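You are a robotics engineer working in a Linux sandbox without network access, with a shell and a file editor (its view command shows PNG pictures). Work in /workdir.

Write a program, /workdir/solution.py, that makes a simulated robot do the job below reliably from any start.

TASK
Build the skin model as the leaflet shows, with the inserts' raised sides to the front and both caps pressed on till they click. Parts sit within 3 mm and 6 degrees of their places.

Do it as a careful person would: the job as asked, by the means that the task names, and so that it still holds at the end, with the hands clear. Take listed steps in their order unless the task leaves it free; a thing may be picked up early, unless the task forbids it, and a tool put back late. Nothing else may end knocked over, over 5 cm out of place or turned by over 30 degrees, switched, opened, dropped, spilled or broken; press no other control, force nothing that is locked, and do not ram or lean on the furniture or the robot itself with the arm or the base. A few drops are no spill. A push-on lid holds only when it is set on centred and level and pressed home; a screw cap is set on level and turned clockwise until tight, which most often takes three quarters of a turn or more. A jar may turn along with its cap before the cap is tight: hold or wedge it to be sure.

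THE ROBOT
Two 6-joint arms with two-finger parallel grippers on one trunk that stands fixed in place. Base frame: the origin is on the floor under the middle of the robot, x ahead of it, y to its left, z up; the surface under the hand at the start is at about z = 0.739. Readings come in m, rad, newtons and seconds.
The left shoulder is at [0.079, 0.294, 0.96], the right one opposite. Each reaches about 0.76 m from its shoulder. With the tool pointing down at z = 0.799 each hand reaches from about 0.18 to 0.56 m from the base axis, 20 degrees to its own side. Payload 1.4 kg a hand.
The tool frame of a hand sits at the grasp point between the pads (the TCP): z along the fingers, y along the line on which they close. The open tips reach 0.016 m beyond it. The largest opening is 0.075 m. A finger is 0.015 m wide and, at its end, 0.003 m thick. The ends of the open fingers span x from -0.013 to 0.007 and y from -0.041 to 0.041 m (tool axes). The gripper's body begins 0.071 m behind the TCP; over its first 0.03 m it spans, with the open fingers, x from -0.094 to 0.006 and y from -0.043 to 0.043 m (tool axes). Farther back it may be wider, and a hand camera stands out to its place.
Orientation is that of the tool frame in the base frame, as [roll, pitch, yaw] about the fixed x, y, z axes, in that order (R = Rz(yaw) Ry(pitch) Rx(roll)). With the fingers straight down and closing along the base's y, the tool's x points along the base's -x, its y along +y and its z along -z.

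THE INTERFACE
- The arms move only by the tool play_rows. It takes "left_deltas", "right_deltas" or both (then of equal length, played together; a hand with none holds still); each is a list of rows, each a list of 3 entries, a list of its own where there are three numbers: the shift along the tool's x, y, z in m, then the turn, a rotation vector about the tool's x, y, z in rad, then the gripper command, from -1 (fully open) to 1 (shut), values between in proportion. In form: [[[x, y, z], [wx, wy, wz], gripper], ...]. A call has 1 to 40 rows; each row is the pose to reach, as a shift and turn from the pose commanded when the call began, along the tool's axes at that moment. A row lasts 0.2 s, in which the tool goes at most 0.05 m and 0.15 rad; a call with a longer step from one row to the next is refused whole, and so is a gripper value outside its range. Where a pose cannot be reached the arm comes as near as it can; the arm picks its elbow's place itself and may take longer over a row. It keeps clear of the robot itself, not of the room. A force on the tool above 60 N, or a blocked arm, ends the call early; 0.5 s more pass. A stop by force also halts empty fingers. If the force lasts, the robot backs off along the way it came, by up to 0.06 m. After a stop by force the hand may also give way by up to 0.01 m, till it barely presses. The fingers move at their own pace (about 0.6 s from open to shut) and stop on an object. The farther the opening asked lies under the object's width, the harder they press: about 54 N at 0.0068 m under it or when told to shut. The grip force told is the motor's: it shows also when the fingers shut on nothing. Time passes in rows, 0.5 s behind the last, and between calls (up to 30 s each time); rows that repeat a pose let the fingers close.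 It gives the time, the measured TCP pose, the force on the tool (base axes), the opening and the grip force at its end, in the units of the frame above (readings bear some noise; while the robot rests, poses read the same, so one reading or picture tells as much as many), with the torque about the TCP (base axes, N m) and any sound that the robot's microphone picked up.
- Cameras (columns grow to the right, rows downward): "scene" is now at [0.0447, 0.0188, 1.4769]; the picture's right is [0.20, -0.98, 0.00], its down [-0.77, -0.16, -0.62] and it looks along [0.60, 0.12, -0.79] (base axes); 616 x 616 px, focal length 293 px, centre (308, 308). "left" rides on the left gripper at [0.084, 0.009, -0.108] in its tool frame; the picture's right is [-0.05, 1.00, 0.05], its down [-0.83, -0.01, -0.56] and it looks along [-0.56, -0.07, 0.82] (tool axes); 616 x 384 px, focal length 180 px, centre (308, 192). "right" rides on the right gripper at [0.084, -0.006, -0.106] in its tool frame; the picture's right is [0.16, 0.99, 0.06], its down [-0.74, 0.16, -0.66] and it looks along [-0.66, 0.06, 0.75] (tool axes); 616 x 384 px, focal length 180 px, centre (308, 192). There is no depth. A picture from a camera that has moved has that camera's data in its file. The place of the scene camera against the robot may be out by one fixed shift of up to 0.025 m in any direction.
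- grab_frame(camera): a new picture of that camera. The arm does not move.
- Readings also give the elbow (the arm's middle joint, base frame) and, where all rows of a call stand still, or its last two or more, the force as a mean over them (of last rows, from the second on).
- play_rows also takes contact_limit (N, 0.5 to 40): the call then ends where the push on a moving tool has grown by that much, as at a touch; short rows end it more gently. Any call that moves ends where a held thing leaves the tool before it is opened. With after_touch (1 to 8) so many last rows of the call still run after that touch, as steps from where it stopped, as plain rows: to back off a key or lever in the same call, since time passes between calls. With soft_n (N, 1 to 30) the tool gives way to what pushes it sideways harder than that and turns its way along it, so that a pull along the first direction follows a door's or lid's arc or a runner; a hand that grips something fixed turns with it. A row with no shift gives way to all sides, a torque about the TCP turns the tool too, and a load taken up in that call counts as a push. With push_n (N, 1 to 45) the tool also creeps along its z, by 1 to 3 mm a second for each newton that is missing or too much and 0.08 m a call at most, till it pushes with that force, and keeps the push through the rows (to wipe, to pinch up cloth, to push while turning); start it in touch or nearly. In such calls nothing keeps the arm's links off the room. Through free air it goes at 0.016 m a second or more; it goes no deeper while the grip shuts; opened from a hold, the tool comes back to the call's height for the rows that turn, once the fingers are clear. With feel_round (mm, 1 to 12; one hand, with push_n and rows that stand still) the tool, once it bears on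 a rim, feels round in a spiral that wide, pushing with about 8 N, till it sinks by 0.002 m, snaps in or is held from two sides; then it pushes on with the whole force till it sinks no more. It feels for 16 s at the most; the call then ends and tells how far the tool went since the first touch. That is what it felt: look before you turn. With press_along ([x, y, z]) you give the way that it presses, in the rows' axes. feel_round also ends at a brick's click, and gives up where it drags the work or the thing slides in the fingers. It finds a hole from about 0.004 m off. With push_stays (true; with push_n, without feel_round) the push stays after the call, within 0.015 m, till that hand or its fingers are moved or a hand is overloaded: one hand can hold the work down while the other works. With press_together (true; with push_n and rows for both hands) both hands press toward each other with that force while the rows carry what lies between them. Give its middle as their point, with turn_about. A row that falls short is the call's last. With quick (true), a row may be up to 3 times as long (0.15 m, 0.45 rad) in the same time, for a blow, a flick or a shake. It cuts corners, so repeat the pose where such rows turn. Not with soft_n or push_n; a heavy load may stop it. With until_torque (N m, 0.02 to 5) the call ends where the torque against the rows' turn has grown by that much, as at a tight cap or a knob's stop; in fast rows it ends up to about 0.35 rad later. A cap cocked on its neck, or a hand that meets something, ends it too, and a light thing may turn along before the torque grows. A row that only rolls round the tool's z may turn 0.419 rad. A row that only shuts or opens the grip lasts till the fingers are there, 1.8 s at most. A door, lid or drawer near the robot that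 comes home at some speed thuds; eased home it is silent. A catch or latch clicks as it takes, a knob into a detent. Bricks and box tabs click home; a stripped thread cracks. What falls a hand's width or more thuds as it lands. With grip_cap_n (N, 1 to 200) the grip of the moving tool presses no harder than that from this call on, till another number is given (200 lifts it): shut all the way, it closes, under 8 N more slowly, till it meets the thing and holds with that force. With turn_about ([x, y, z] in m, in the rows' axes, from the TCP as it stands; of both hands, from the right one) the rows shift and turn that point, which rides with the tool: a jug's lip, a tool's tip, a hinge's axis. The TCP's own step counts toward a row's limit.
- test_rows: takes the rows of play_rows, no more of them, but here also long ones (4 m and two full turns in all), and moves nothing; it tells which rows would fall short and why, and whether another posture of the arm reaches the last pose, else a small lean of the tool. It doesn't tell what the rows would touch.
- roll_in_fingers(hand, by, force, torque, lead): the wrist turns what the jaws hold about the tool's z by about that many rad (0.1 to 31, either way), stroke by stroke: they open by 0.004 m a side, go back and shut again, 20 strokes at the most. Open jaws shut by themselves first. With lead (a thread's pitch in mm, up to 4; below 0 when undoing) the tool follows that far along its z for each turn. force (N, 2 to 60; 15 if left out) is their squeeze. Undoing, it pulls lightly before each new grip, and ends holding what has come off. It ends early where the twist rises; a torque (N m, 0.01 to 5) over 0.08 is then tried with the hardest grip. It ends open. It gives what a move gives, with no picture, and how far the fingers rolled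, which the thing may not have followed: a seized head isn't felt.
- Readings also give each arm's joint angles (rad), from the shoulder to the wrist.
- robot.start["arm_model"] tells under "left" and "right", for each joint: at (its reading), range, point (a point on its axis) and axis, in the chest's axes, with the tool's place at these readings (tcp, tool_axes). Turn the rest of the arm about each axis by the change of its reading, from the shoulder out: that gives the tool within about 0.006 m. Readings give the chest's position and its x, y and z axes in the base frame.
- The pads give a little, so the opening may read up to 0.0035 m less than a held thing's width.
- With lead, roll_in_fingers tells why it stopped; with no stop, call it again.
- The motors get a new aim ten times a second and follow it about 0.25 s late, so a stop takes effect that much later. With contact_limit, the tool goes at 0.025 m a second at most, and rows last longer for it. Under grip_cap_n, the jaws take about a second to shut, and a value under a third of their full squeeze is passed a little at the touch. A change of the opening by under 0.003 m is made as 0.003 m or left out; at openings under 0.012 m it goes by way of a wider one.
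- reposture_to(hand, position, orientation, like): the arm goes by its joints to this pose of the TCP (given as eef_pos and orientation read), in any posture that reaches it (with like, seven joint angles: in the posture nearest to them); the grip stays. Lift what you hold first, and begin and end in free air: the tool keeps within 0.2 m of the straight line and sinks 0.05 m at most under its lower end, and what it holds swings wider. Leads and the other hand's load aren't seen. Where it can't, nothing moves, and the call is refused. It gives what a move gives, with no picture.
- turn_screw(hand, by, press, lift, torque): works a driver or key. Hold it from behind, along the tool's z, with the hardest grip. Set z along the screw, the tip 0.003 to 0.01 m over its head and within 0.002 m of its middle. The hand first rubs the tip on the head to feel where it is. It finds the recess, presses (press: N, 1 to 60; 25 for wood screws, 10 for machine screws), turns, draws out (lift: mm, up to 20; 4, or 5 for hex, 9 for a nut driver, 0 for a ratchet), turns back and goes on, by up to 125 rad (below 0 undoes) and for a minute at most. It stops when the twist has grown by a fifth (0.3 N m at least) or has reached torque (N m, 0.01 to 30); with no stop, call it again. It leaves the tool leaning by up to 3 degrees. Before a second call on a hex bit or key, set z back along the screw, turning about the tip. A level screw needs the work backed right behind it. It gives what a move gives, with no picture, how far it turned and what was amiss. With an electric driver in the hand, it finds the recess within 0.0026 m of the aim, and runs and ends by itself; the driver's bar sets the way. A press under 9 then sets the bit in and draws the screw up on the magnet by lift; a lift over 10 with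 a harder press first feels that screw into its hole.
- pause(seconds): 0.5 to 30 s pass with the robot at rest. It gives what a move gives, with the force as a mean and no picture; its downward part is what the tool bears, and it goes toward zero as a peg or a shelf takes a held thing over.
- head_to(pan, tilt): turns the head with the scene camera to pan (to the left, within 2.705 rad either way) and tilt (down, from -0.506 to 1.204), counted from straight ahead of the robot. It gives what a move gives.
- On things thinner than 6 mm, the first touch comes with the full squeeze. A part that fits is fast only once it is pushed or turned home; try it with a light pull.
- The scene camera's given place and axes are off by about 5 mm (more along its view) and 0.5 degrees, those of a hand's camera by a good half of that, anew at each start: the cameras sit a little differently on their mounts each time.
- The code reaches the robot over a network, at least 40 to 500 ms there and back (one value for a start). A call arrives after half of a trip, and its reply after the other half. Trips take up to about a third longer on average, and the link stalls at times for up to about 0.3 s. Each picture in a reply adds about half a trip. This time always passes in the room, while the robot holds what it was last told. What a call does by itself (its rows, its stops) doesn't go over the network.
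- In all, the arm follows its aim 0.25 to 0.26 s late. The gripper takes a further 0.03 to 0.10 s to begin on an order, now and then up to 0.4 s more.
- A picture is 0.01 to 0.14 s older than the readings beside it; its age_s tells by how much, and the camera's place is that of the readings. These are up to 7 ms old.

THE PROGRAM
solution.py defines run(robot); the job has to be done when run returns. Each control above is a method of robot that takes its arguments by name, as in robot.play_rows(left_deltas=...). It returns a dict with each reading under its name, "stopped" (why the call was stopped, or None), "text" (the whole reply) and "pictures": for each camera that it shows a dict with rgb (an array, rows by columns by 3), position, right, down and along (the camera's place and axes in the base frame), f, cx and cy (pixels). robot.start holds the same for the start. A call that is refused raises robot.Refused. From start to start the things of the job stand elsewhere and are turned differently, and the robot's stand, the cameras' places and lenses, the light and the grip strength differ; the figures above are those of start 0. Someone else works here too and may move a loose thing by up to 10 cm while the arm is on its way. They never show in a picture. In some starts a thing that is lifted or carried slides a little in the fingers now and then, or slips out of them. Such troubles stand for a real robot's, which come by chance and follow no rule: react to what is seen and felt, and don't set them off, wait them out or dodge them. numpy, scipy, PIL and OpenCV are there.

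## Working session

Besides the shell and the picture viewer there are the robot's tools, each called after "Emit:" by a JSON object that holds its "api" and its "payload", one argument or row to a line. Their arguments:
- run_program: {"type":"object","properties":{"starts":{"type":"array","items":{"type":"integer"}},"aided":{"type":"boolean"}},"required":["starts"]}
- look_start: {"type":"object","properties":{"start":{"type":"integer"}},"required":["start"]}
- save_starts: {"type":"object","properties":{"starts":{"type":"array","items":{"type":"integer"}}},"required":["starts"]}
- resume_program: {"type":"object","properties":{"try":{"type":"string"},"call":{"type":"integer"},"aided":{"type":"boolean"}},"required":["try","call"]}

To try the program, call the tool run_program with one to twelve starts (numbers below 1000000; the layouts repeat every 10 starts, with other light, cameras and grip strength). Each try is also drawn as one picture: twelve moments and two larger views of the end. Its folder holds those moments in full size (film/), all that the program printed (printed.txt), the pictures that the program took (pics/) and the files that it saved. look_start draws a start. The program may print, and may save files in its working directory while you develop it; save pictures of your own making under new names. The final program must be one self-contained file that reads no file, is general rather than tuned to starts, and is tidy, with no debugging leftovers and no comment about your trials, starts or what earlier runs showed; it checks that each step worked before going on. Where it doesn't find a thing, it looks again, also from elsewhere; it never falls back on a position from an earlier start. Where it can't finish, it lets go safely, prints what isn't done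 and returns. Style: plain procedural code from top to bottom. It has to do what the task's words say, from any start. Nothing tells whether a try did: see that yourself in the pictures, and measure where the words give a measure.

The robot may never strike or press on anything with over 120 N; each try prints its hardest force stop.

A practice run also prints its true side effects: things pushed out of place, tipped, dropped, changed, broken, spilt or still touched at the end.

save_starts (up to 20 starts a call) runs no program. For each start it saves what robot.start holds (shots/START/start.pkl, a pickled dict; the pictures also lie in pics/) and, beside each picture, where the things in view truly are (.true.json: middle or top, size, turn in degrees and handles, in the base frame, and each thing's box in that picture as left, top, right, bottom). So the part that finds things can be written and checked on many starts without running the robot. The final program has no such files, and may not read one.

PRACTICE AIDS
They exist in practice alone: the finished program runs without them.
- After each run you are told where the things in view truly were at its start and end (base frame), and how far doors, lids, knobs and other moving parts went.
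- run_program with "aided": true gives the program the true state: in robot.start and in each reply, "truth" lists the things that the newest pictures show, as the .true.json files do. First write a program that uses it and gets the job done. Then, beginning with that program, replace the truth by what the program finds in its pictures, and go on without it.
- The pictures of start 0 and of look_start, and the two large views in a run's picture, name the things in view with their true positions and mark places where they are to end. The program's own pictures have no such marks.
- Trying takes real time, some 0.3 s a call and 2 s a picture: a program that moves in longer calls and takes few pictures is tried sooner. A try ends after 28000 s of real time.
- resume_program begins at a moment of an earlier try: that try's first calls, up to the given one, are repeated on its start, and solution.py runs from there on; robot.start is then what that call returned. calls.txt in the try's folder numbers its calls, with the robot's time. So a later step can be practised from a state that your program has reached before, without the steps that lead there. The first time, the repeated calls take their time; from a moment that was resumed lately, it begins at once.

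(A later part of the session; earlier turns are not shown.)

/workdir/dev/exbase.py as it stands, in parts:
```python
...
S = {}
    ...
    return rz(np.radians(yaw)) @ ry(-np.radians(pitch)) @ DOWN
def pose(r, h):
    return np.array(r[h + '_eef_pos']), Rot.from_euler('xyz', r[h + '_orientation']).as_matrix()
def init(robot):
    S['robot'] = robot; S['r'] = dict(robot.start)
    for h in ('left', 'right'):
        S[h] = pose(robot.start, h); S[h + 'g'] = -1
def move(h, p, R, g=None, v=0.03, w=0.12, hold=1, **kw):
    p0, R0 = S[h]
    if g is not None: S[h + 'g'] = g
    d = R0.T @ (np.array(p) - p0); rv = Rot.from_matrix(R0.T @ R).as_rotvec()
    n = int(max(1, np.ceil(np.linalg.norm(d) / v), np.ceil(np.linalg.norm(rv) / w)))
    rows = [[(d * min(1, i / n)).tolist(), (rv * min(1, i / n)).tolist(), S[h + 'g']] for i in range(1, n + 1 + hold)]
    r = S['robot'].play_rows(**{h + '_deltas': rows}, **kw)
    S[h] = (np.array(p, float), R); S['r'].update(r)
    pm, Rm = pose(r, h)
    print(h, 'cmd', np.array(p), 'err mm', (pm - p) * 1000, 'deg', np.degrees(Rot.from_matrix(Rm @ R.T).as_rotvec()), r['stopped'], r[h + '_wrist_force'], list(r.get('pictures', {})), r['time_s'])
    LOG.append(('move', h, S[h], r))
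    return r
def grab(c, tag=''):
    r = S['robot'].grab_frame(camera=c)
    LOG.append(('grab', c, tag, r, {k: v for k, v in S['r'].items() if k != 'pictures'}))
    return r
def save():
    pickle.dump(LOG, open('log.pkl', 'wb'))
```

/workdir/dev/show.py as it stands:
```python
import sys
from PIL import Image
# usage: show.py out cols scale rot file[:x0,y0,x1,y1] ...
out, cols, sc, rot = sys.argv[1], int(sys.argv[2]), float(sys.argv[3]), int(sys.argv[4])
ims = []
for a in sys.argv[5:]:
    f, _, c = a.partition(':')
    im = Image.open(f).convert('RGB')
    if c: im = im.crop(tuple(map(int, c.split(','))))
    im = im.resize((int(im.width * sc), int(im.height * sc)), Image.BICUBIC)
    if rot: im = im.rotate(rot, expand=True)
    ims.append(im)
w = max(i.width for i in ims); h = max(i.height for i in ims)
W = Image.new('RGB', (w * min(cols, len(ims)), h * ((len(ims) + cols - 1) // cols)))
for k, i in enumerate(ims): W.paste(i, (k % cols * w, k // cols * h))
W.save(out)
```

View /workdir/tmp/a.png

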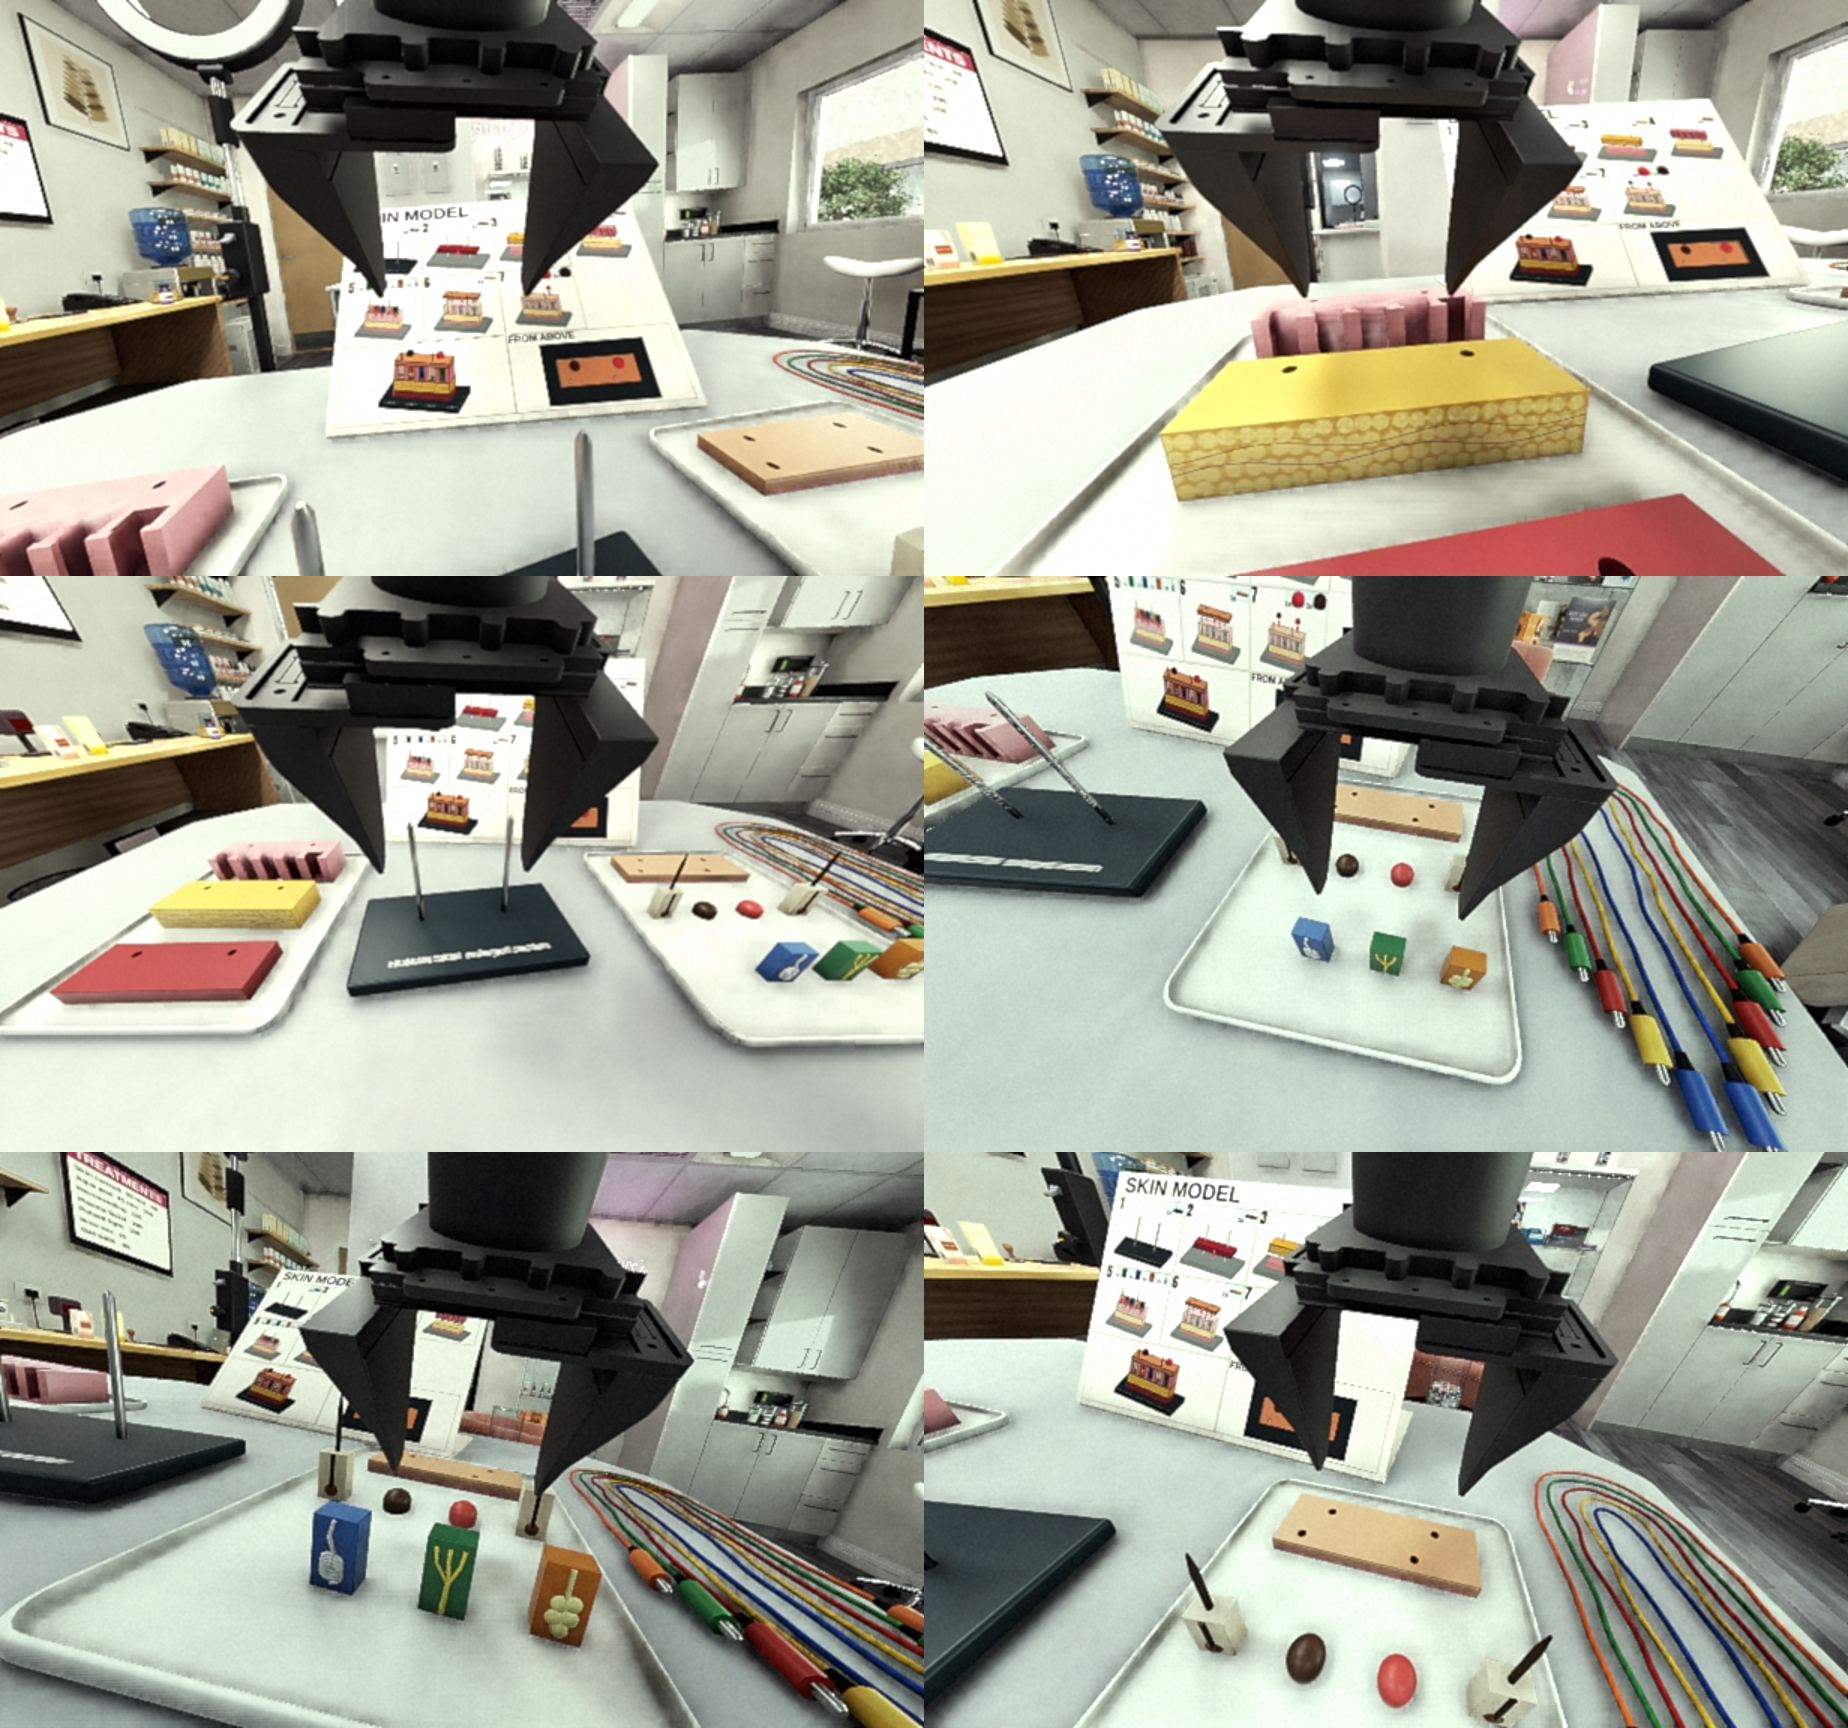

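View /workdir/runs/003_start0/film.png

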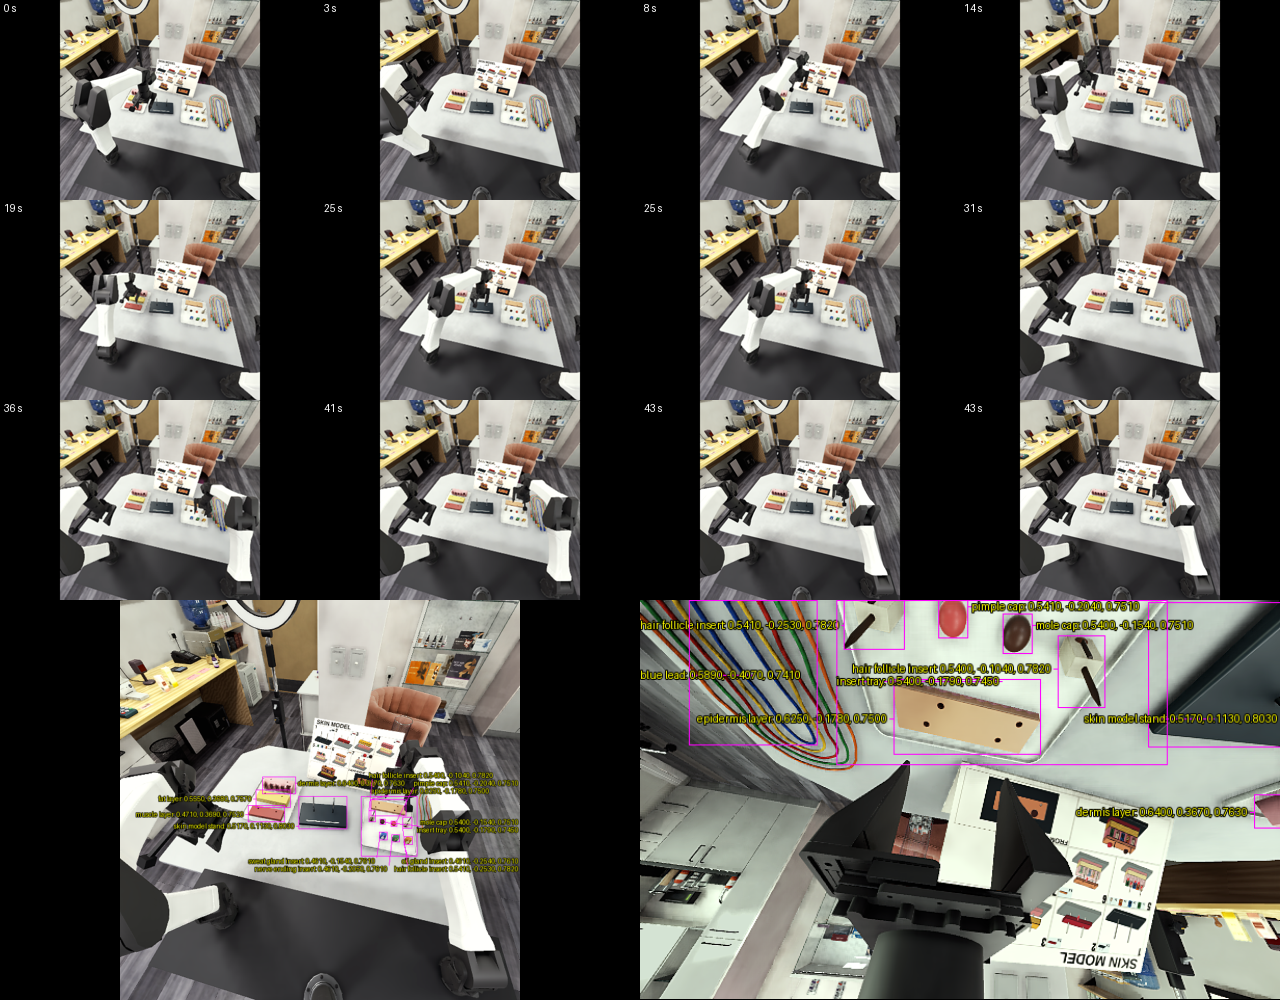

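```bash
cd /workdir; cat > dev/kin0.py <<'EOF'
import pickle, numpy as np
from scipy.spatial.transform import Rotation as Rot
np.set_printoptions(precision=4,suppress=True,linewidth=200)
for s in (0,5):
  d=pickle.load(open(f'shots/{s}/start.pkl','rb'))
  for h in ('left','right'):
    m=d['arm_model'][h]
    # move to q = 0,0,0,pi/2,0,pi/2,0
    q=np.array([0,0,0,np.pi/2,0,np.pi/2,0])
    T=np.eye(4); out=[]
    for i in range(7):
        a=np.array(m['axis'][i]); p=np.array(m['point'][i])
        out.append((T[:3,:3]@p+T[:3,3],T[:3,:3]@a))
        if i==2: continue
        R=Rot.from_rotvec(a/np.linalg.norm(a)*(q[i]-m['at'][i])).as_matrix()
        A=np.eye(4);A[:3,:3]=R;A[:3,3]=p-R@p
        T=T@A
    print(h)
    for o in out: print(*o)
    print(T[:3,:3]@m['tcp']+T[:3,3], (T[:3,:3]@np.array(m['tool_axes']).T).T.ravel())
EOF
python3 dev/kin0.py
```

```text
left
[ 0.06    0.3    -0.0409] [ 0.  0. -1.]
[0.08 0.3  0.  ] [0.0001 1.     0.    ]
[0.08 0.3  0.  ] [0. 0. 0.]
[0.0801 0.3    0.264 ] [0.0001 1.     0.    ]
[0.325  0.2999 0.324 ] [0.0001 1.     0.    ]
[0.3991 0.3    0.3634] [ 0. -0.  1.]
[0.4344 0.3    0.324 ] [-1.      0.0001  0.0001]
[0.5654 0.3    0.28  ] [-0.0001 -0.0001 -1.      0.0001  1.     -0.0001  1.     -0.0001 -0.0001]
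right
[ 0.06   -0.3    -0.0409] [0. 0. 1.]
[ 0.08 -0.3   0.  ] [0. 1. 0.]
[ 0.08 -0.3   0.  ] [0. 0. 0.]
[ 0.08   -0.2999  0.264 ] [0. 1. 0.]
[ 0.325  -0.3     0.3239] [ 0.  1. -0.]
[ 0.399  -0.3     0.3634] [-0.0002  0.     -1.    ]
[ 0.4342 -0.3     0.3239] [ 1.      0.0001 -0.0001]
[ 0.5653 -0.3     0.2799] [-0.0001  0.     -1.     -0.      1.      0.0001  1.      0.0001 -0.0001]
left
[ 0.06    0.3    -0.0409] [ 0.  0. -1.]
[0.08 0.3  0.  ] [0. 1. 0.]
[0.08 0.3  0.  ] [0. 0. 0.]
[0.08  0.3   0.264] [ 0.  1. -0.]
[0.325 0.3   0.324] [ 0.  1. -0.]
[0.399  0.3    0.3635] [-0.  0.  1.]
[0.4343 0.3    0.324 ] [-1. -0.  0.]
[0.5653 0.3    0.28  ] [ 0.  0. -1. -0.  1. -0.  1.  0. -0.]
right
[ 0.06   -0.3    -0.0409] [0. 0. 1.]
[ 0.08 -0.3   0.  ] [0. 1. 0.]
[ 0.08 -0.3   0.  ] [0. 0. 0.]
[ 0.08  -0.3    0.264] [ 0.  1. -0.]
[ 0.325  -0.3     0.3241] [ 0.  1. -0.]
[ 0.3991 -0.3     0.3635] [ 0. -0. -1.]
[ 0.4343 -0.3     0.3241] [1.     0.0001 0.    ]
[ 0.5653 -0.3     0.2801] [ 0.      0.     -1.     -0.0001  1.      0.      1.      0.0001  0.    ]
```

```bash
cd /workdir; cat > dev/kin.py <<'EOF'
import numpy as np
from scipy.spatial.transform import Rotation as Rot
DOWN = np.diag([-1., 1., -1.])
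AHEAD = np.array([[0., 0, 1], [0, 1, 0], [-1, 0, 0]])
LOW = np.array([-2.5, -1.536, 0.24, -1.536, -1.536, -2.059]); HIGH = np.array([2.5, 2.059, 3.054, 1.536, 1.536, 2.059])
def rz(a): c, s = np.cos(a), np.sin(a); return np.array([[c, -s, 0], [s, c, 0], [0, 0, 1]])
def ry(a): c, s = np.cos(a), np.sin(a); return np.array([[c, 0, s], [0, 1, 0], [-s, 0, c]])
def rx(a): c, s = np.cos(a), np.sin(a); return np.array([[1, 0, 0], [0, c, -s], [0, s, c]])
def ori(yaw=0, pitch=0, roll=0):
    return rz(np.radians(yaw)) @ rx(np.radians(roll)) @ ry(-np.radians(pitch)) @ DOWN
def ik(h, p, R):
    w = np.array(p) - 0.1663 * R[:, 2] - 0.044 * R[:, 0] - [0.06, 0.3 if h == 'left' else -0.3, 0.96]
    j1 = np.arctan2(w[1], w[0])
    M = rz(-j1) @ R @ AHEAD.T
    j5 = np.arcsin(np.clip(M[1, 0], -1, 1)); phi = np.arctan2(-M[2, 0], M[0, 0]); j6 = np.arctan2(-M[1, 2], M[1, 1])
    r = np.hypot(w[0], w[1]) - 0.02 - 0.074 * np.cos(phi); z = w[2] + 0.074 * np.sin(phi)
    d = np.hypot(r, z); a, b = 0.264, np.hypot(0.245, 0.06)
    e = np.arccos(np.clip((d * d - a * a - b * b) / (2 * a * b), -1, 1))
    j2 = np.arctan2(r, z) - np.arctan2(b * np.sin(e), a + b * np.cos(e))
    j3 = e + np.arctan2(0.06, 0.245)
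    j4 = phi - j2 - j3 + np.pi / 2
    return np.array([j1, j2, j3, j4, j5, j6]), a + b - d
def margin(h, p, R):
    q, spare = ik(h, p, R)
    lim = np.minimum(q - LOW, HIGH - q); lim[2] = HIGH[2] - q[2]
    return min(spare, 0.1 * lim.min())
EOF
cat > dev/truth.py <<'EOF'
import json
def truth(s):
    seen = {}
    for ss in (s % 10, s % 10 + 10):
      for c in ['scene', 'left', 'right']:
        for t in json.load(open(f'/workdir/shots/{ss}/pics/000_{c}.true.json'))['things']:
            n = t['name'].split()[0]
            if n == 'hair' and 'hair' in seen and abs(seen['hair']['centre'][1] - t['centre'][1]) > 0.01: n = 'hair2'
            seen.setdefault(n, t)
    return seen
EOF
cat > dev/reach.py <<'EOF'
from kin import *
from truth import truth
np.set_printoptions(precision=3,suppress=True,linewidth=200)
print(ik('left',[0.3426, 0.1981, 0.9626],DOWN))
for s in range(10):
    T=truth(s); o=[]
    for n,h,sg in (('muscle','left',1),('fat','left',1),('dermis','left',1),('epidermis','right',-1)):
        t=T[n]; ax=rz(np.radians(t['yaw']))[:,0]
        o.append(n[:3]+' '+' '.join('%4.0f'%(1000*margin(h,np.array(t['centre'][:2]+[t['foot_top_z'][1]+0.005]),ori(t['yaw']+(0 if sg>0 else 180),pt))) for pt in (0,15,30)))
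    t=T['skin']; ax=rz(np.radians(t['yaw']))[:,0]
    for h,sg in (('left',1),('right',-1)):
      for off in (0,0.06):
        o.append(h[0]+'%d '%(off*100)+' '.join('%4.0f'%(1000*margin(h,np.array(t['centre'][:2]+[t['foot_top_z'][1]+0.035])-sg*off*ax,ori(t['yaw']+(0 if sg>0 else 180),pt))) for pt in (0,15,30)))
    print(s,' | '.join(o))
EOF
cd dev; python3 reach.py
```

```text
(array([-0.302,  0.269,  1.588,  1.285,  0.   , -0.302]), np.float64(0.11279668125646419))
0 mus   43   31   18 | fat   39   29   13 | der  -48  -55  -66 | epi  -55  -39  -28 | l0  -15   16   44 | l6    9   30   47 | r0 -132  -97  -62 | r6  -98  -68  -38
1 mus   62   51   40 | fat   17   18   12 | der  -67  -66  -70 | epi  -48  -39  -36 | l0  -88  -68  -49 | l6  -68  -54  -41 | r0 -106  -65  -23 | r6  -67  -30    7
2 mus   61   50   38 | fat   40   40   34 | der  -44  -44  -48 | epi  -15    2   15 | l0   12   27   38 | l6   21   28   31 | r0  -82  -33   18 | r6  -35   11   60
3 mus   70   61   51 | fat    5   11   11 | der  -78  -71  -69 | epi  -31  -21  -17 | l0  -33   -9   14 | l6  -16    8   24 | r0  -52   -9   36 | r6  -15   29   66
4 mus   21    7   -9 | fat   23   12   -2 | der   31   18  -13 | epi  -35  -30  -30 | l0   26   58   90 | l6   38   63   89 | r0  -55  -31   -8 | r6  -31  -13    4
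5 mus   23   12   -2 | fat   24    7  -18 | der  -53  -69  -90 | epi  -11   11   29 | l0    4    8    7 | l6    8    3   -7 | r0  -98  -44   13 | r6  -46    6   61
6 mus   49   37   22 | fat   45   35   23 | der  -11  -15  -25 | epi  -55  -40  -29 | l0   22   44   64 | l6   32   47   60 | r0 -115  -77  -38 | r6  -78  -44  -10
7 mus   29   17    2 | fat   29   19    6 | der   -6  -19  -37 | epi  -10    9   23 | l0   25   21   11 | l6   25   13   -5 | r0 -124  -67   -6 | r6  -69  -13   46
8 mus   51   41   28 | fat    3   -2  -13 | der  -82  -84  -92 | epi  -78  -70  -66 | l0  -40   -8   23 | l6  -14   17   42 | r0  -83  -49  -14 | r6  -50  -20    9
9 mus   61   51   39 | fat   26   26   20 | der  -58  -57  -61 | epi  -65  -57  -54 | l0  -13   37   87 | l6   23   59   94 | r0  -53  -39  -28 | r6  -39  -32  -28
```

```bash
cd /workdir
python3 -c "
import json,numpy as np
c=json.load(open('start0/pics/000_scene.json'))
for u,v in ((288,273),(410,301)):
    d=np.array(c['along'])+np.array(c['right'])*(u-308)/c['f']+np.array(c['down'])*(v-308)/c['f']
    print(np.array(c['position'])+d*(0.739-c['position'][2])/d[2])
"
python3 - <<'EOF'
s=open('dev/exbase.py').read()
a=s.index('def rz'); b=s.index('def pose')
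s=s[:a]+s[b:]
s=s.replace("    p0, R0 = S[h]\n","    p0, R0 = S[h]\n    if margin(h, p, R) < 0.004:\n        print('UNREACHABLE', p, margin(h, p, R)); return\n")
s=s.replace("print(h, 'cmd', np.array(p), 'err mm', (pm - p) * 1000, 'deg', np.degrees(Rot.from_matrix(Rm @ R.T).as_rotvec()), r['stopped'], r[h + '_wrist_force'], list(r.get('pictures', {})), r['time_s'])",
"print(h, np.array(p), 'err', ((pm - p) * 1000).round(1), 'dq', (1000*(ik(h,p,R)[0]-ik(h,p0,R0)[0])).round(0), 'qerr', (1000*(ik(h,pm,Rm)[0]-ik(h,p,R)[0])).round(1), r['stopped'], r[h + '_wrist_force'], r['time_s'])")
open('dev/exbase.py','w').write(s)
EOF
cat > dev/ex2.py <<'EOF'
def run(robot):
    init(robot)
    try:
        for h in ('left', 'right'):
            p, R = S[h]
            r = robot.reposture_to(hand=h, position=p.tolist(), orientation=Rot.from_matrix(R).as_euler('xyz').tolist())
            print(r['time_s'], pose(r, h)[0] - p)
        move('left', [0.68, 0.2, 0.95], ori(0, 50)); grab('left', 'leaf0')
        move('left', [0.72, 0.17, 0.88], ori(0, 50)); grab('left', 'leaf1')
        move('left', [0.73, 0.16, 0.83], ori(-10, 50)); grab('left', 'leaf2')
        move('left', [0.68, 0.2, 0.95], ori(0, 50))
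        move('left', [0.68, 0.367, 0.88], ori(0, 35)); grab('left', 'derm0')
        move('left', [0.68, 0.367, 0.82], ori(0, 28)); grab('left', 'derm1')
        move('left', [0.67, 0.40, 0.81], ori(0, 25)); grab('left', 'derm2')
        move('left', [0.67, 0.335, 0.81], ori(0, 25)); grab('left', 'derm3')
        move('left', [0.69, 0.367, 0.82], ori(0, 45)); grab('left', 'derm4')
        move('left', [0.60, 0.367, 0.81], ori(0, 10)); grab('left', 'fat')
        move('left', [0.51, 0.367, 0.80], ori(0, 5)); grab('left', 'muscle')
        move('left', [0.48, 0.367, 0.93], ori(0, 0))
        move('left', [0.56, 0.113, 0.92], ori(7, 20)); grab('left', 'stand1')
        move('left', [0.50, 0.113, 0.91], ori(7, 10)); grab('left', 'stand2')
        move('left', [0.51, 0.17, 0.91], ori(-83, 30)); grab('left', 'stand3')
        move('right', [0.43, -0.02, 0.88], ori(40, 40)); grab('right', 'obs')
        p0 = np.array([0.51, 0.17, 0.91]); R = ori(-83, 30)
        for d in ([0,0,0],[1,0,0],[2,0,0],[3,0,0],[5,0,0],[8,0,0],[7,0,0],[5,0,0],[2,0,0],[-2,0,0],[-10,0,0],[-10,0,0],[-10,0,2],[-10,0,5],[-10,0,10],[-10,0,20],[-10,0,18],[-10,0,15],[-10,0,10],[-10,0,0],[-10,2,0],[-10,5,0],[-10,10,0],[-10,8,0],[-10,5,0],[-10,0,0]):
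            move('left', p0 + np.array(d) / 1000, R)
        grab('left', 'stand4')
        move('left', [0.40, 0.10, 0.95], ori(0, 0)); 
        move('right', [0.40, -0.02, 1.0], ori(90, 55)); grab('right', 'finger')
        move('right', [0.35, -0.2, 0.95], ori(0, 0))
        move('left', [0.5, 0.12, 0.93], ori(7, 25))
        move('left', [0.5, 0.2, 0.93], ori(7, 25), g=1); grab('left', 'shut')
        move('left', [0.47, 0.11, 0.82], ori(7, 10)); grab('left', 'x')
        move('left', [0.47, 0.11, 0.755], ori(7, 10), v=0.01); grab('left', 'x')
        move('left', [0.47, 0.11, 0.745], ori(7, 10), v=0.01)
        move('left', [0.39, 0.10, 0.745], ori(7, 10), v=0.01); grab('left', 'x')
        move('left', [0.39, 0.10, 0.85], ori(7, 10))
        grab('scene', 'end')
    finally:
        save()
EOF
cat dev/kin.py dev/exbase.py dev/ex2.py > solution.py
```

```text
[0.74770966 0.23659251 0.739     ]
[ 0.70449386 -0.18389987  0.739     ]
```

Emit:
{"api": "run_program", "payload": {
  "starts": [0],
  "aided": true
}}

```text
start 0: the program ran to its end; ended at 79 s after 69 calls; force stops 0; side effects: none; picture: runs/004_start0/film.png
truly, at the start (base frame, m): skin model stand middle [0.517, 0.113, 0.803], turned -83.0 degrees; muscle layer middle [0.471, 0.369, 0.752], turned -90.0 degrees; fat layer middle [0.555, 0.368, 0.757], turned -92.0 degrees; dermis layer middle [0.64, 0.367, 0.763], turned -90.0 degrees; epidermis layer middle [0.625, -0.178, 0.75], turned -91.0 degrees; hair follicle insert middle [0.54, -0.104, 0.782], turned -86.0 degrees; oil gland insert middle [0.461, -0.254, 0.761], turned -93.0 degrees; sweat gland insert middle [0.461, -0.154, 0.761], turned -93.0 degrees; hair follicle insert middle [0.541, -0.253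, 0.782], turned -91.0 degrees; nerve ending insert middle [0.461, -0.205, 0.761], turned -92.0 degrees; mole cap middle [0.54, -0.154, 0.751], turned -90.0 degrees; pimple cap middle [0.541, -0.204, 0.751], turned -90.0 degrees; blue plug middle [0.42, -0.415, 0.745], turned 82.0 degrees; blue plug middle [0.421, -0.389, 0.745], turned 83.0 degrees; yellow plug middle [0.445, -0.432, 0.745], turned -71.0 degrees; yellow plug middle [0.447, -0.373, 0.745], turned 84.0 degrees
truly, at the end (base frame, m): skin model stand middle [0.517, 0.113, 0.803], turned -82.0 degrees; muscle layer middle [0.471, 0.369, 0.752], turned -90.0 degrees; fat layer middle [0.555, 0.368, 0.757], turned -92.0 degrees; dermis layer middle [0.636, 0.367, 0.763], turned -93.0 degrees; epidermis layer middle [0.625, -0.178, 0.75], turned -91.0 degrees; hair follicle insert middle [0.54, -0.104, 0.782], turned -86.0 degrees; oil gland insert middle [0.461, -0.254, 0.761], turned -93.0 degrees; sweat gland insert middle [0.461, -0.154, 0.761], turned -93.0 degrees; hair follicle insert middle [0.541, -0.253, 0.782], turned -91.0 degrees; nerve ending insert middle [0.461, -0.205, 0.761], turned -92.0 degrees; mole cap middle [0.54, -0.154, 0.751], turned -90.0 degrees; pimple cap middle [0.541, -0.204, 0.751], turned -90.0 degrees; insert tray middle [0.54, -0.179, 0.745], turned -90.0 degrees; yellow plug middle [0.447, -0.373, 0.745], turned 84.0 degrees; red plug middle [0.472, -0.358, 0.745], turned -80.0 degrees; blue plug middle [0.421, -0.389, 0.745], turned 83.0 degrees
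 0.17 0.91] err [ 0.5  0.9 -2.2] dq [  0.   3.  35. -38.   0.   0.] qerr [ -0.3  10.3 -10.    7.9   6.5   1.8] None [3.5, -0.4, 1.2] 49.2
left [0.5   0.172 0.91 ] err [-0.4  0.1 -3.1] dq [ 4. -1.  1.  2. -1.  5.] qerr [-2.2  9.1 -4.5  4.1  6.3 -2.2] None [3.7, -0.4, 0.5] 50.3
left [0.5   0.175 0.91 ] err [-0.1 -1.  -3.5] dq [ 7. -1.  2.  3. -1.  7.] qerr [-5.3 10.6 -5.5  1.7  9.1 -5.9] None [6.3, -1.9, 0.6] 51.3
left [0.5  0.18 0.91] err [ 0.8 -0.2 -4.7] dq [11. -2.  3.  5. -2. 13.] qerr [-3.2 15.3 -8.5  2.   8.5 -1.3] None [1.6, -1.1, -0.3] 52.3
left [0.5   0.178 0.91 ] err [ 0.5  1.3 -4.7] dq [-4.  1. -1. -2.  1. -5.] qerr [ 0.  13.4 -5.5  2.7  7.9  2.4] None [1.9, -1.1, 0.2] 53.3
left [0.5   0.175 0.91 ] err [-0.2  2.5 -5. ] dq [-7.  1. -2. -3.  1. -7.] qerr [ 2.6 11.  -0.5  2.5  7.1  5.7] None [0.3, 0.2, -0.9] 54.3
left [0.5  0.17 0.91] err [-1.9  2.4 -5. ] dq [-11.   2.  -3.  -5.   2. -12.] qerr [2.1 8.1 4.  5.  5.6 5.5] None [-0.6, 0.0, -1.1] 55.4
left [0.4  0.1  0.95] err [-0.4  1.1  1.9] dq [ -286.    15.  -189.   352.   495. -1690.] qerr [  4.4 -14.7  15.7 -10.3  -7.1   6. ] None [-4.1, 1.8, -1.8] 59.0
right [ 0.4  -0.02  1.  ] err [0.5 1.3 1.8] dq [-177. -117. -264.  511.  785. -811.] qerr [ 3.5 -4.7  1.7 -9.7 -4.7  5.1] None [3.2, 2.2, 0.9] 61.4
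right [ 0.35 -0.2   0.95] err [-1.9  0.5  0.5] dq [-170.   34.  -30.  562. -823. 1148.] qerr [ 0.7 -8.   8.5 -2.3  6.3 -5.9] None [-2.8, 0.2, -0.5] 65.4
left [0.5  0.12 0.93] err [-1.3 -2.  -5.1] dq [  59.  -56.  180. -503.  220.  -21.] qerr [-3.6 15.5 -8.   8.  -4.3  1.3] None [1.8, -0.1, 0.2] 67.1
left [0.5  0.2  0.93] err [-1.6 -1.2 -5.6] dq [ 174. -120.  189.  -99.  -67.  163.] qerr [-5.4 14.8 -3.8  8.2  7.5 -9.1] None [4.4, -1.7, -0.1] 68.5
left [0.47 0.11 0.82] err [1.  1.3 3.2] dq [-170.  336. -136.   60.  -64. -195.] qerr [  1.2 -11.4   7.1  -4.7   5.4   3.6] None [-5.2, 2.1, -0.3] 70.5
left [0.47  0.11  0.755] err [ 5.3  0.  20.5] dq [   0.  108.   79. -187.    0.    0.] qerr [  2.1 -42.8  -8.9  27.6   7.6  -2.9] None [-2.3, 2.8, 6.9] 72.9
left [0.47  0.11  0.745] err [ 5.  -0.1 29.9] dq [  0.  20.   6. -26.   0.   0.] qerr [  2.1 -61.2 -15.4  54.2   6.6  -3.1] None [-3.2, 1.5, 10.8] 74.3
left [0.39  0.1   0.745] err [67.6  1.5 30.9] dq [-105. -210.  410. -190.   15. -104.] qerr [  34.9  -44.2  -44.5 -133.   112.4   17.6] None [7.7, 1.5, 6.8] 77.0
left [0.39 0.1  0.85] err [-1.6  2.  -7.3] dq [   0. -209. -130.  339.    0.    0.] qerr [-1.4 14.7  8.1 -8.7  8.   3.6] None [-0.4, -0.6, -1.2] 78.8
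```

```bash
cd /workdir; head -40 runs/004_start0/printed.txt | cut -c1-175 | sed 's/None//; s/  */ /g'; cat > dev/logpics.py <<'EOF'
import pickle, sys
from PIL import Image
import os
d = sys.argv[1]; L = pickle.load(open(d + '/log.pkl', 'rb')); os.makedirs(d + '/t', exist_ok=True)
seen = {}
for e in L:
    if e[0] == 'grab':
        n = e[2]; k = seen.get(n, 0); seen[n] = k + 1
        Image.fromarray(e[3]['pictures'][e[1]]['rgb']).save(f"{d}/t/{n}{k or ''}.png")
EOF
python3 dev/logpics.py runs/004_start0; P=runs/004_start0/t; python3 dev/show.py tmp/a.png 2 2.4 180 $P/leaf1.png:100,0,500,260 $P/leaf2.png:100,40,500,300 $P/derm1.png:100,0,500,260  $P/derm4.png:100,0,500,260
```

```text
0.8 [0. 0.0003 0. ]
1.6 [0.0002 0.0001 0. ]
left [0.68 0.2 0.95] err [-3.4 -3.3 3. ] dq [ 113. 607. -688. -778. 144. 181.] qerr [ -5. -17.8 20.4 -3.4 -3.5 -4.1] [-3.5, 0.7, -0.6] 4.8
left [0.72 0.17 0.88] err [0.7 1.1 5.1] dq [ -38. 351. -391. 44. 29. -25.] qerr [ 3. -19.6 25.3 -17.3 -6.6 7.4] [-9.0, 2.4, -0.9] 6.4
left [0.73 0.16 0.83] err [-0.2 -2. 6.4] dq [ 16. 110. -19. -104. -146. 124.] qerr [ -3.6 -17.8 15.1 -4.5 3.5 -2.1] [-11.3, 2.4, 0.5] 7.9
left [0.68 0.2 0.95] err [ 2.8 -2.6 -6.7] dq [ 22. -461. 410. 60. 117. -99.] qerr [ -1.1 30. -34.1 13.7 -9.9 7.4] [6.7, -1.4, 0.4] 9.9
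UNREACHABLE [0.68, 0.367, 0.88] -0.005905395069202735
UNREACHABLE [0.68, 0.367, 0.82] -0.021909843634256854
UNREACHABLE [0.67, 0.4, 0.81] -0.027948798019572507
UNREACHABLE [0.67, 0.335, 0.81] -0.020189129235883008
left [0.69 0.367 0.82 ] err [-0.9 1.3 5.5] dq [ 312. 200. 96. -214. -232. 210.] qerr [ 1.9 -17.6 15.5 -4.8 2.6 -5.3] [-4.7, -1.5, 0.8] 13.1
UNREACHABLE [0.6, 0.367, 0.81] -0.01787877393187487
left [0.51 0.367 0.8 ] err [ 1.3 -4. -6.5] dq [ 16. -119. 138. 676. 75. 51.] qerr [ -7. 19.2 -9. -4.5 -3. -10.5] [3.8, 0.7, -0.9] 15.6
left [0.48 0.367 0.93 ] err [ 0.7 -3.1 -6.5] dq [ 5. -97. -331. 514. 12. 5.] qerr [ -5.5 7.9 13. -13.2 -4.5 -1.9] [-1.8, 0.2, -1.4] 17.6
UNREACHABLE [0.56, 0.113, 0.92] -0.0021604288139515093
left [0.5 0.113 0.91 ] err [-0.1 1.4 5. ] dq [-531. 61. -47. -166. 85. -646.] qerr [ 3.2 -17.3 11.7 -4.7 -3.3 7.5] [-4.6, 3.0, -1.3] 20.4
left [0.51 0.17 0.91] err [-0.4 -0.9 3.4] dq [ 198. -227. 420. -216. -581. 1717.] qerr [ -4.4 -11.2 5. -3.3 7. -4. ] [-0.7, 0.4, 0.2] 24.2
right [ 0.43 -0.02 0.88] err [-1.8 -3.1 1.9] dq [ 1174. 282. 238. -1214. 50. 488.] qerr [ -6.6 -12.5 7.7 8.3 8.6 4.4] [-1.6, -3.6, 0.6] 28.4
left [0.51 0.17 0.91] err [-0.3 -0.8 3.3] dq [0. 0. 0. 0. 0. 0.] qerr [ -4.2 -11.1 5.3 -4.1 7.1 -4.9] [-1.7, 0.3, 0.1] 29.8
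left [0.511 0.17 0.91 ] err [-0.9 -0.5 2.8] dq [ 0. 5. -8. 3. -0. 0.] qerr [ -3.6 -11.7 8.2 -4. 6.3 -3.2] [-4.7, 0.2, -0.5] 30.8
left [0.512 0.17 0.91 ] err [-0.3 -1.3 2.8] dq [ 0. 5. -8. 3. -0. 0.] qerr [ -5.2 -10.4 6.2 -5.7 7.1 -4.9] [-5.7, 0.2, -0.8] 31.8
left [0.513 0.17 0.91 ] err [-0.5 -1.1 3. ] dq [ 0. 5. -8. 3. -0. 0.] qerr [ -5.1 -13.8 11.2 -9.4 7.8 -5.8] [-5.1, 0.5, -1.0] 32.9
left [0.515 0.17 0.91 ] err [-1. -1.7 3.1] dq [ 1. 10. -16. 7. -0. 1.] qerr [ -6.6 -15.9 14.5 -11.4 8.1 -7.4] [-3.9, -0.5, -0.5] 33.9
left [0.518 0.17 0.91 ] err [-1.1 -1.1 3.1] dq [ 1. 15. -25. 11. -0. 1.] qerr [ -5.1 -15. 13. -8.4 7.3 -5.9] [-5.4, 0.0, -1.0] 34.9
left [0.517 0.17 0.91 ] err [-0.1 -1.2 3.4] dq [-0. -5. 8. -4. 0. -0.] qerr [ -4.9 -10.1 3.5 -3.7 7.2 -5.7] [-2.9, -0.5, -0.5] 35.9
left [0.515 0.17 0.91 ] err [-0.3 -0.7 1.1] dq [ -1. -10. 16. -7. 0. -1.] qerr [-4.1 -1.1 -3.6 3.5 7.5 -4.2] [1.7, -0.6, -0.1] 37.0
left [0.512 0.17 0.91 ] err [-1.3 0.1 -4.7] dq [ -1. -14. 24. -10. 0. -1.] qerr [-2.7 10.6 -1.6 4. 7. -3.3] [3.7, -0.8, 0.8] 38.0
left [0.508 0.17 0.91 ] err [-1.1 1. -6.3] dq [ -2. -19. 31. -13. 0. -2.] qerr [-0.9 16.7 -5.8 8.1 7.1 1.1] [6.8, -0.3, -0.1] 39.0
left [0.5 0.17 0.91] err [-0.8 1.2 -5.2] dq [ -3. -36. 60. -25. 1. -4.] qerr [-0. 13.6 -4.2 6.6 6. 3.1] [5.0, -1.0, 0.7] 40.0
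left [0.5 0.17 0.91] err [-0.8 1.2 -5.3] dq [0. 0. 0. 0. 0. 0.] qerr [-0. 13.7 -3.9 6.2 6. 3.1] [4.1, -0.9, 0.2] 41.1
left [0.5 0.17 0.912] err [-1. 0.7 -7.2] dq [ 0. -1. -7. 7. 0. 0.] qerr [-1.2 13.7 3.6 -2. 6.2 1.8] [2.9, -0.2, -0.3] 42.1
left [0.5 0.17 0.915] err [-1.9 0.9 -9.4] dq [ 0. -1. -10. 11. 0. 0.] qerr [-1.5 14.4 10.8 -6. 7. 1.6] [2.0, -0.5, -0.8] 43.1
left [0.5 0.17 0.92] err [-1.3 1.1 -8.8] dq [ 0. -1. -18. 19. 0. 0.] qerr [-0.4 12.4 12.1 -8.7 6. 0.9] [-0.1, 0.3, -1.0] 44.1
left [0.5 0.17 0.93] err [-0.8 1.4 -8.8] dq [ 0. -1. -37. 39. 0. 0.] qerr [ 0.5 13.5 10.4 -7.5 5.9 1.9] [-0.1, 0.2, -2.0] 45.1
left [0.5 0.17 0.928] err [-0.8 1.5 -6.9] dq [ 0. 0. 8. -8. 0. 0.] qerr [ 0.7 13.3 3.1 -0. 5.8 2.2] [2.8, -0.6, -0.6] 46.2
left [0.5 0.17 0.925] err [ 0.2 0.9 -4.4] dq [ 0. 0. 11. -12. 0. 0.] qerr [-0.1 12.2 -4.4 3.2 5.6 2.4] [4.0, 0.9, 0.8] 47.2
left [0.5 0.17 0.92] err [ 0.2 0.8 -3.8] dq [ 0. 1. 18. -19. 0. 0.] qerr [-0.5 10.1 -3.2 1.8 6.3 0.9] [3.6, 0.3, 0.9] 48.2
left [0.5 0.17 0.91] err [ 0.5 0.9 -2.2] dq [ 0. 3. 35. -38. 0. 0.] qerr [ -0.3 10.3 -10. 7.9 6.5 1.8] [3.5, -0.4, 1.2] 49.2
left [0.5 0.172 0.91 ] err [-0.4 0.1 -3.1] dq [ 4. -1. 1. 2. -1. 5.] qerr [-2.2 9.1 -4.5 4.1 6.3 -2.2] [3.7, -0.4, 0.5] 50.3
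left [0.5 0.175 0.91 ] err [-0.1 -1. -3.5] dq [ 7. -1. 2. 3. -1. 7.] qerr [-5.3 10.6 -5.5 1.7 9.1 -5.9] [6.3, -1.9, 0.6] 51.3
```

View /workdir/tmp/a.png

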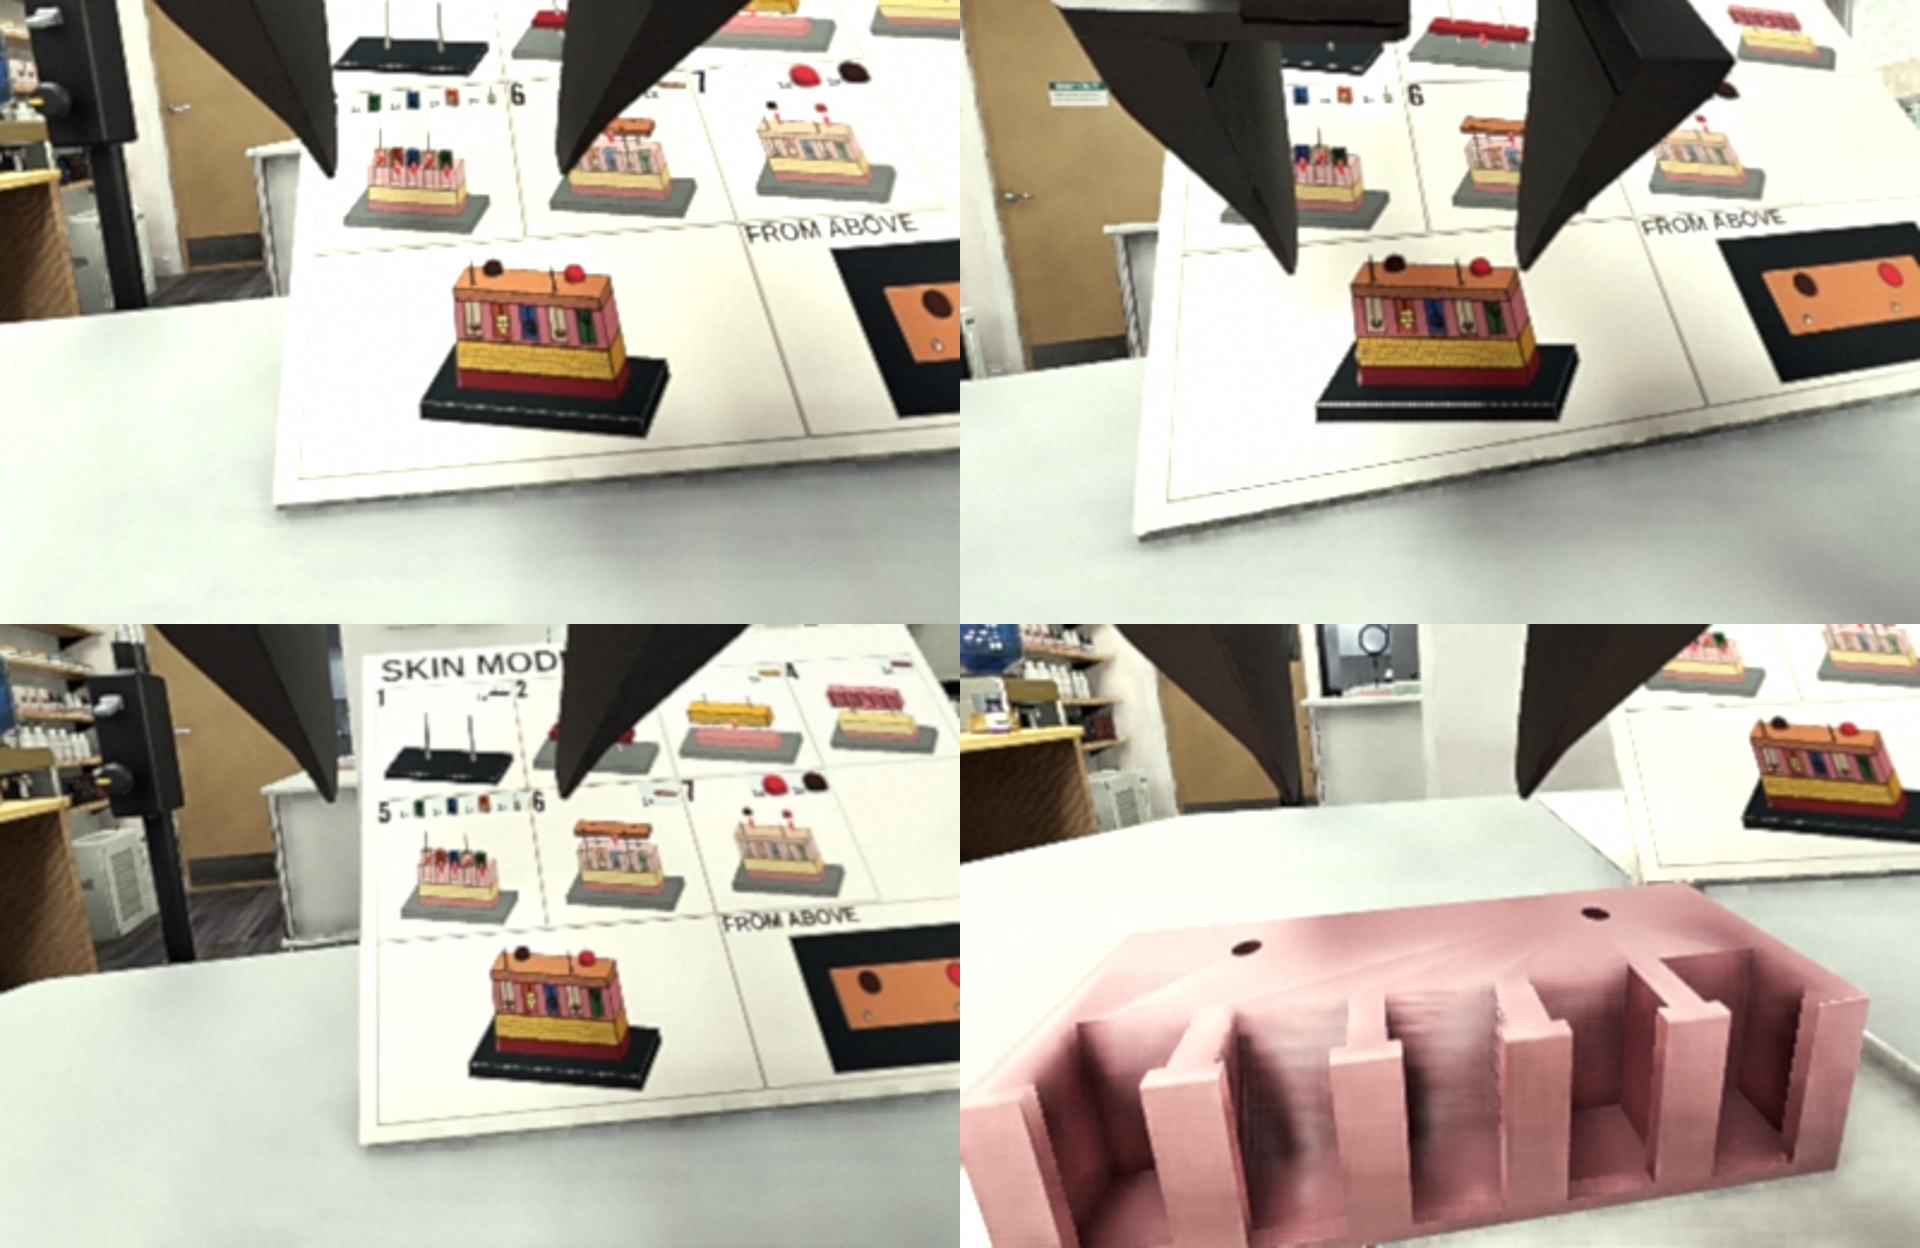

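```bash
cd /workdir
P=runs/004_start0/t; python3 dev/show.py tmp/a.png 2 1.55 180 $P/finger.png $P/obs.png $P/stand3.png $P/x1.png
```

```text
(no output)
```

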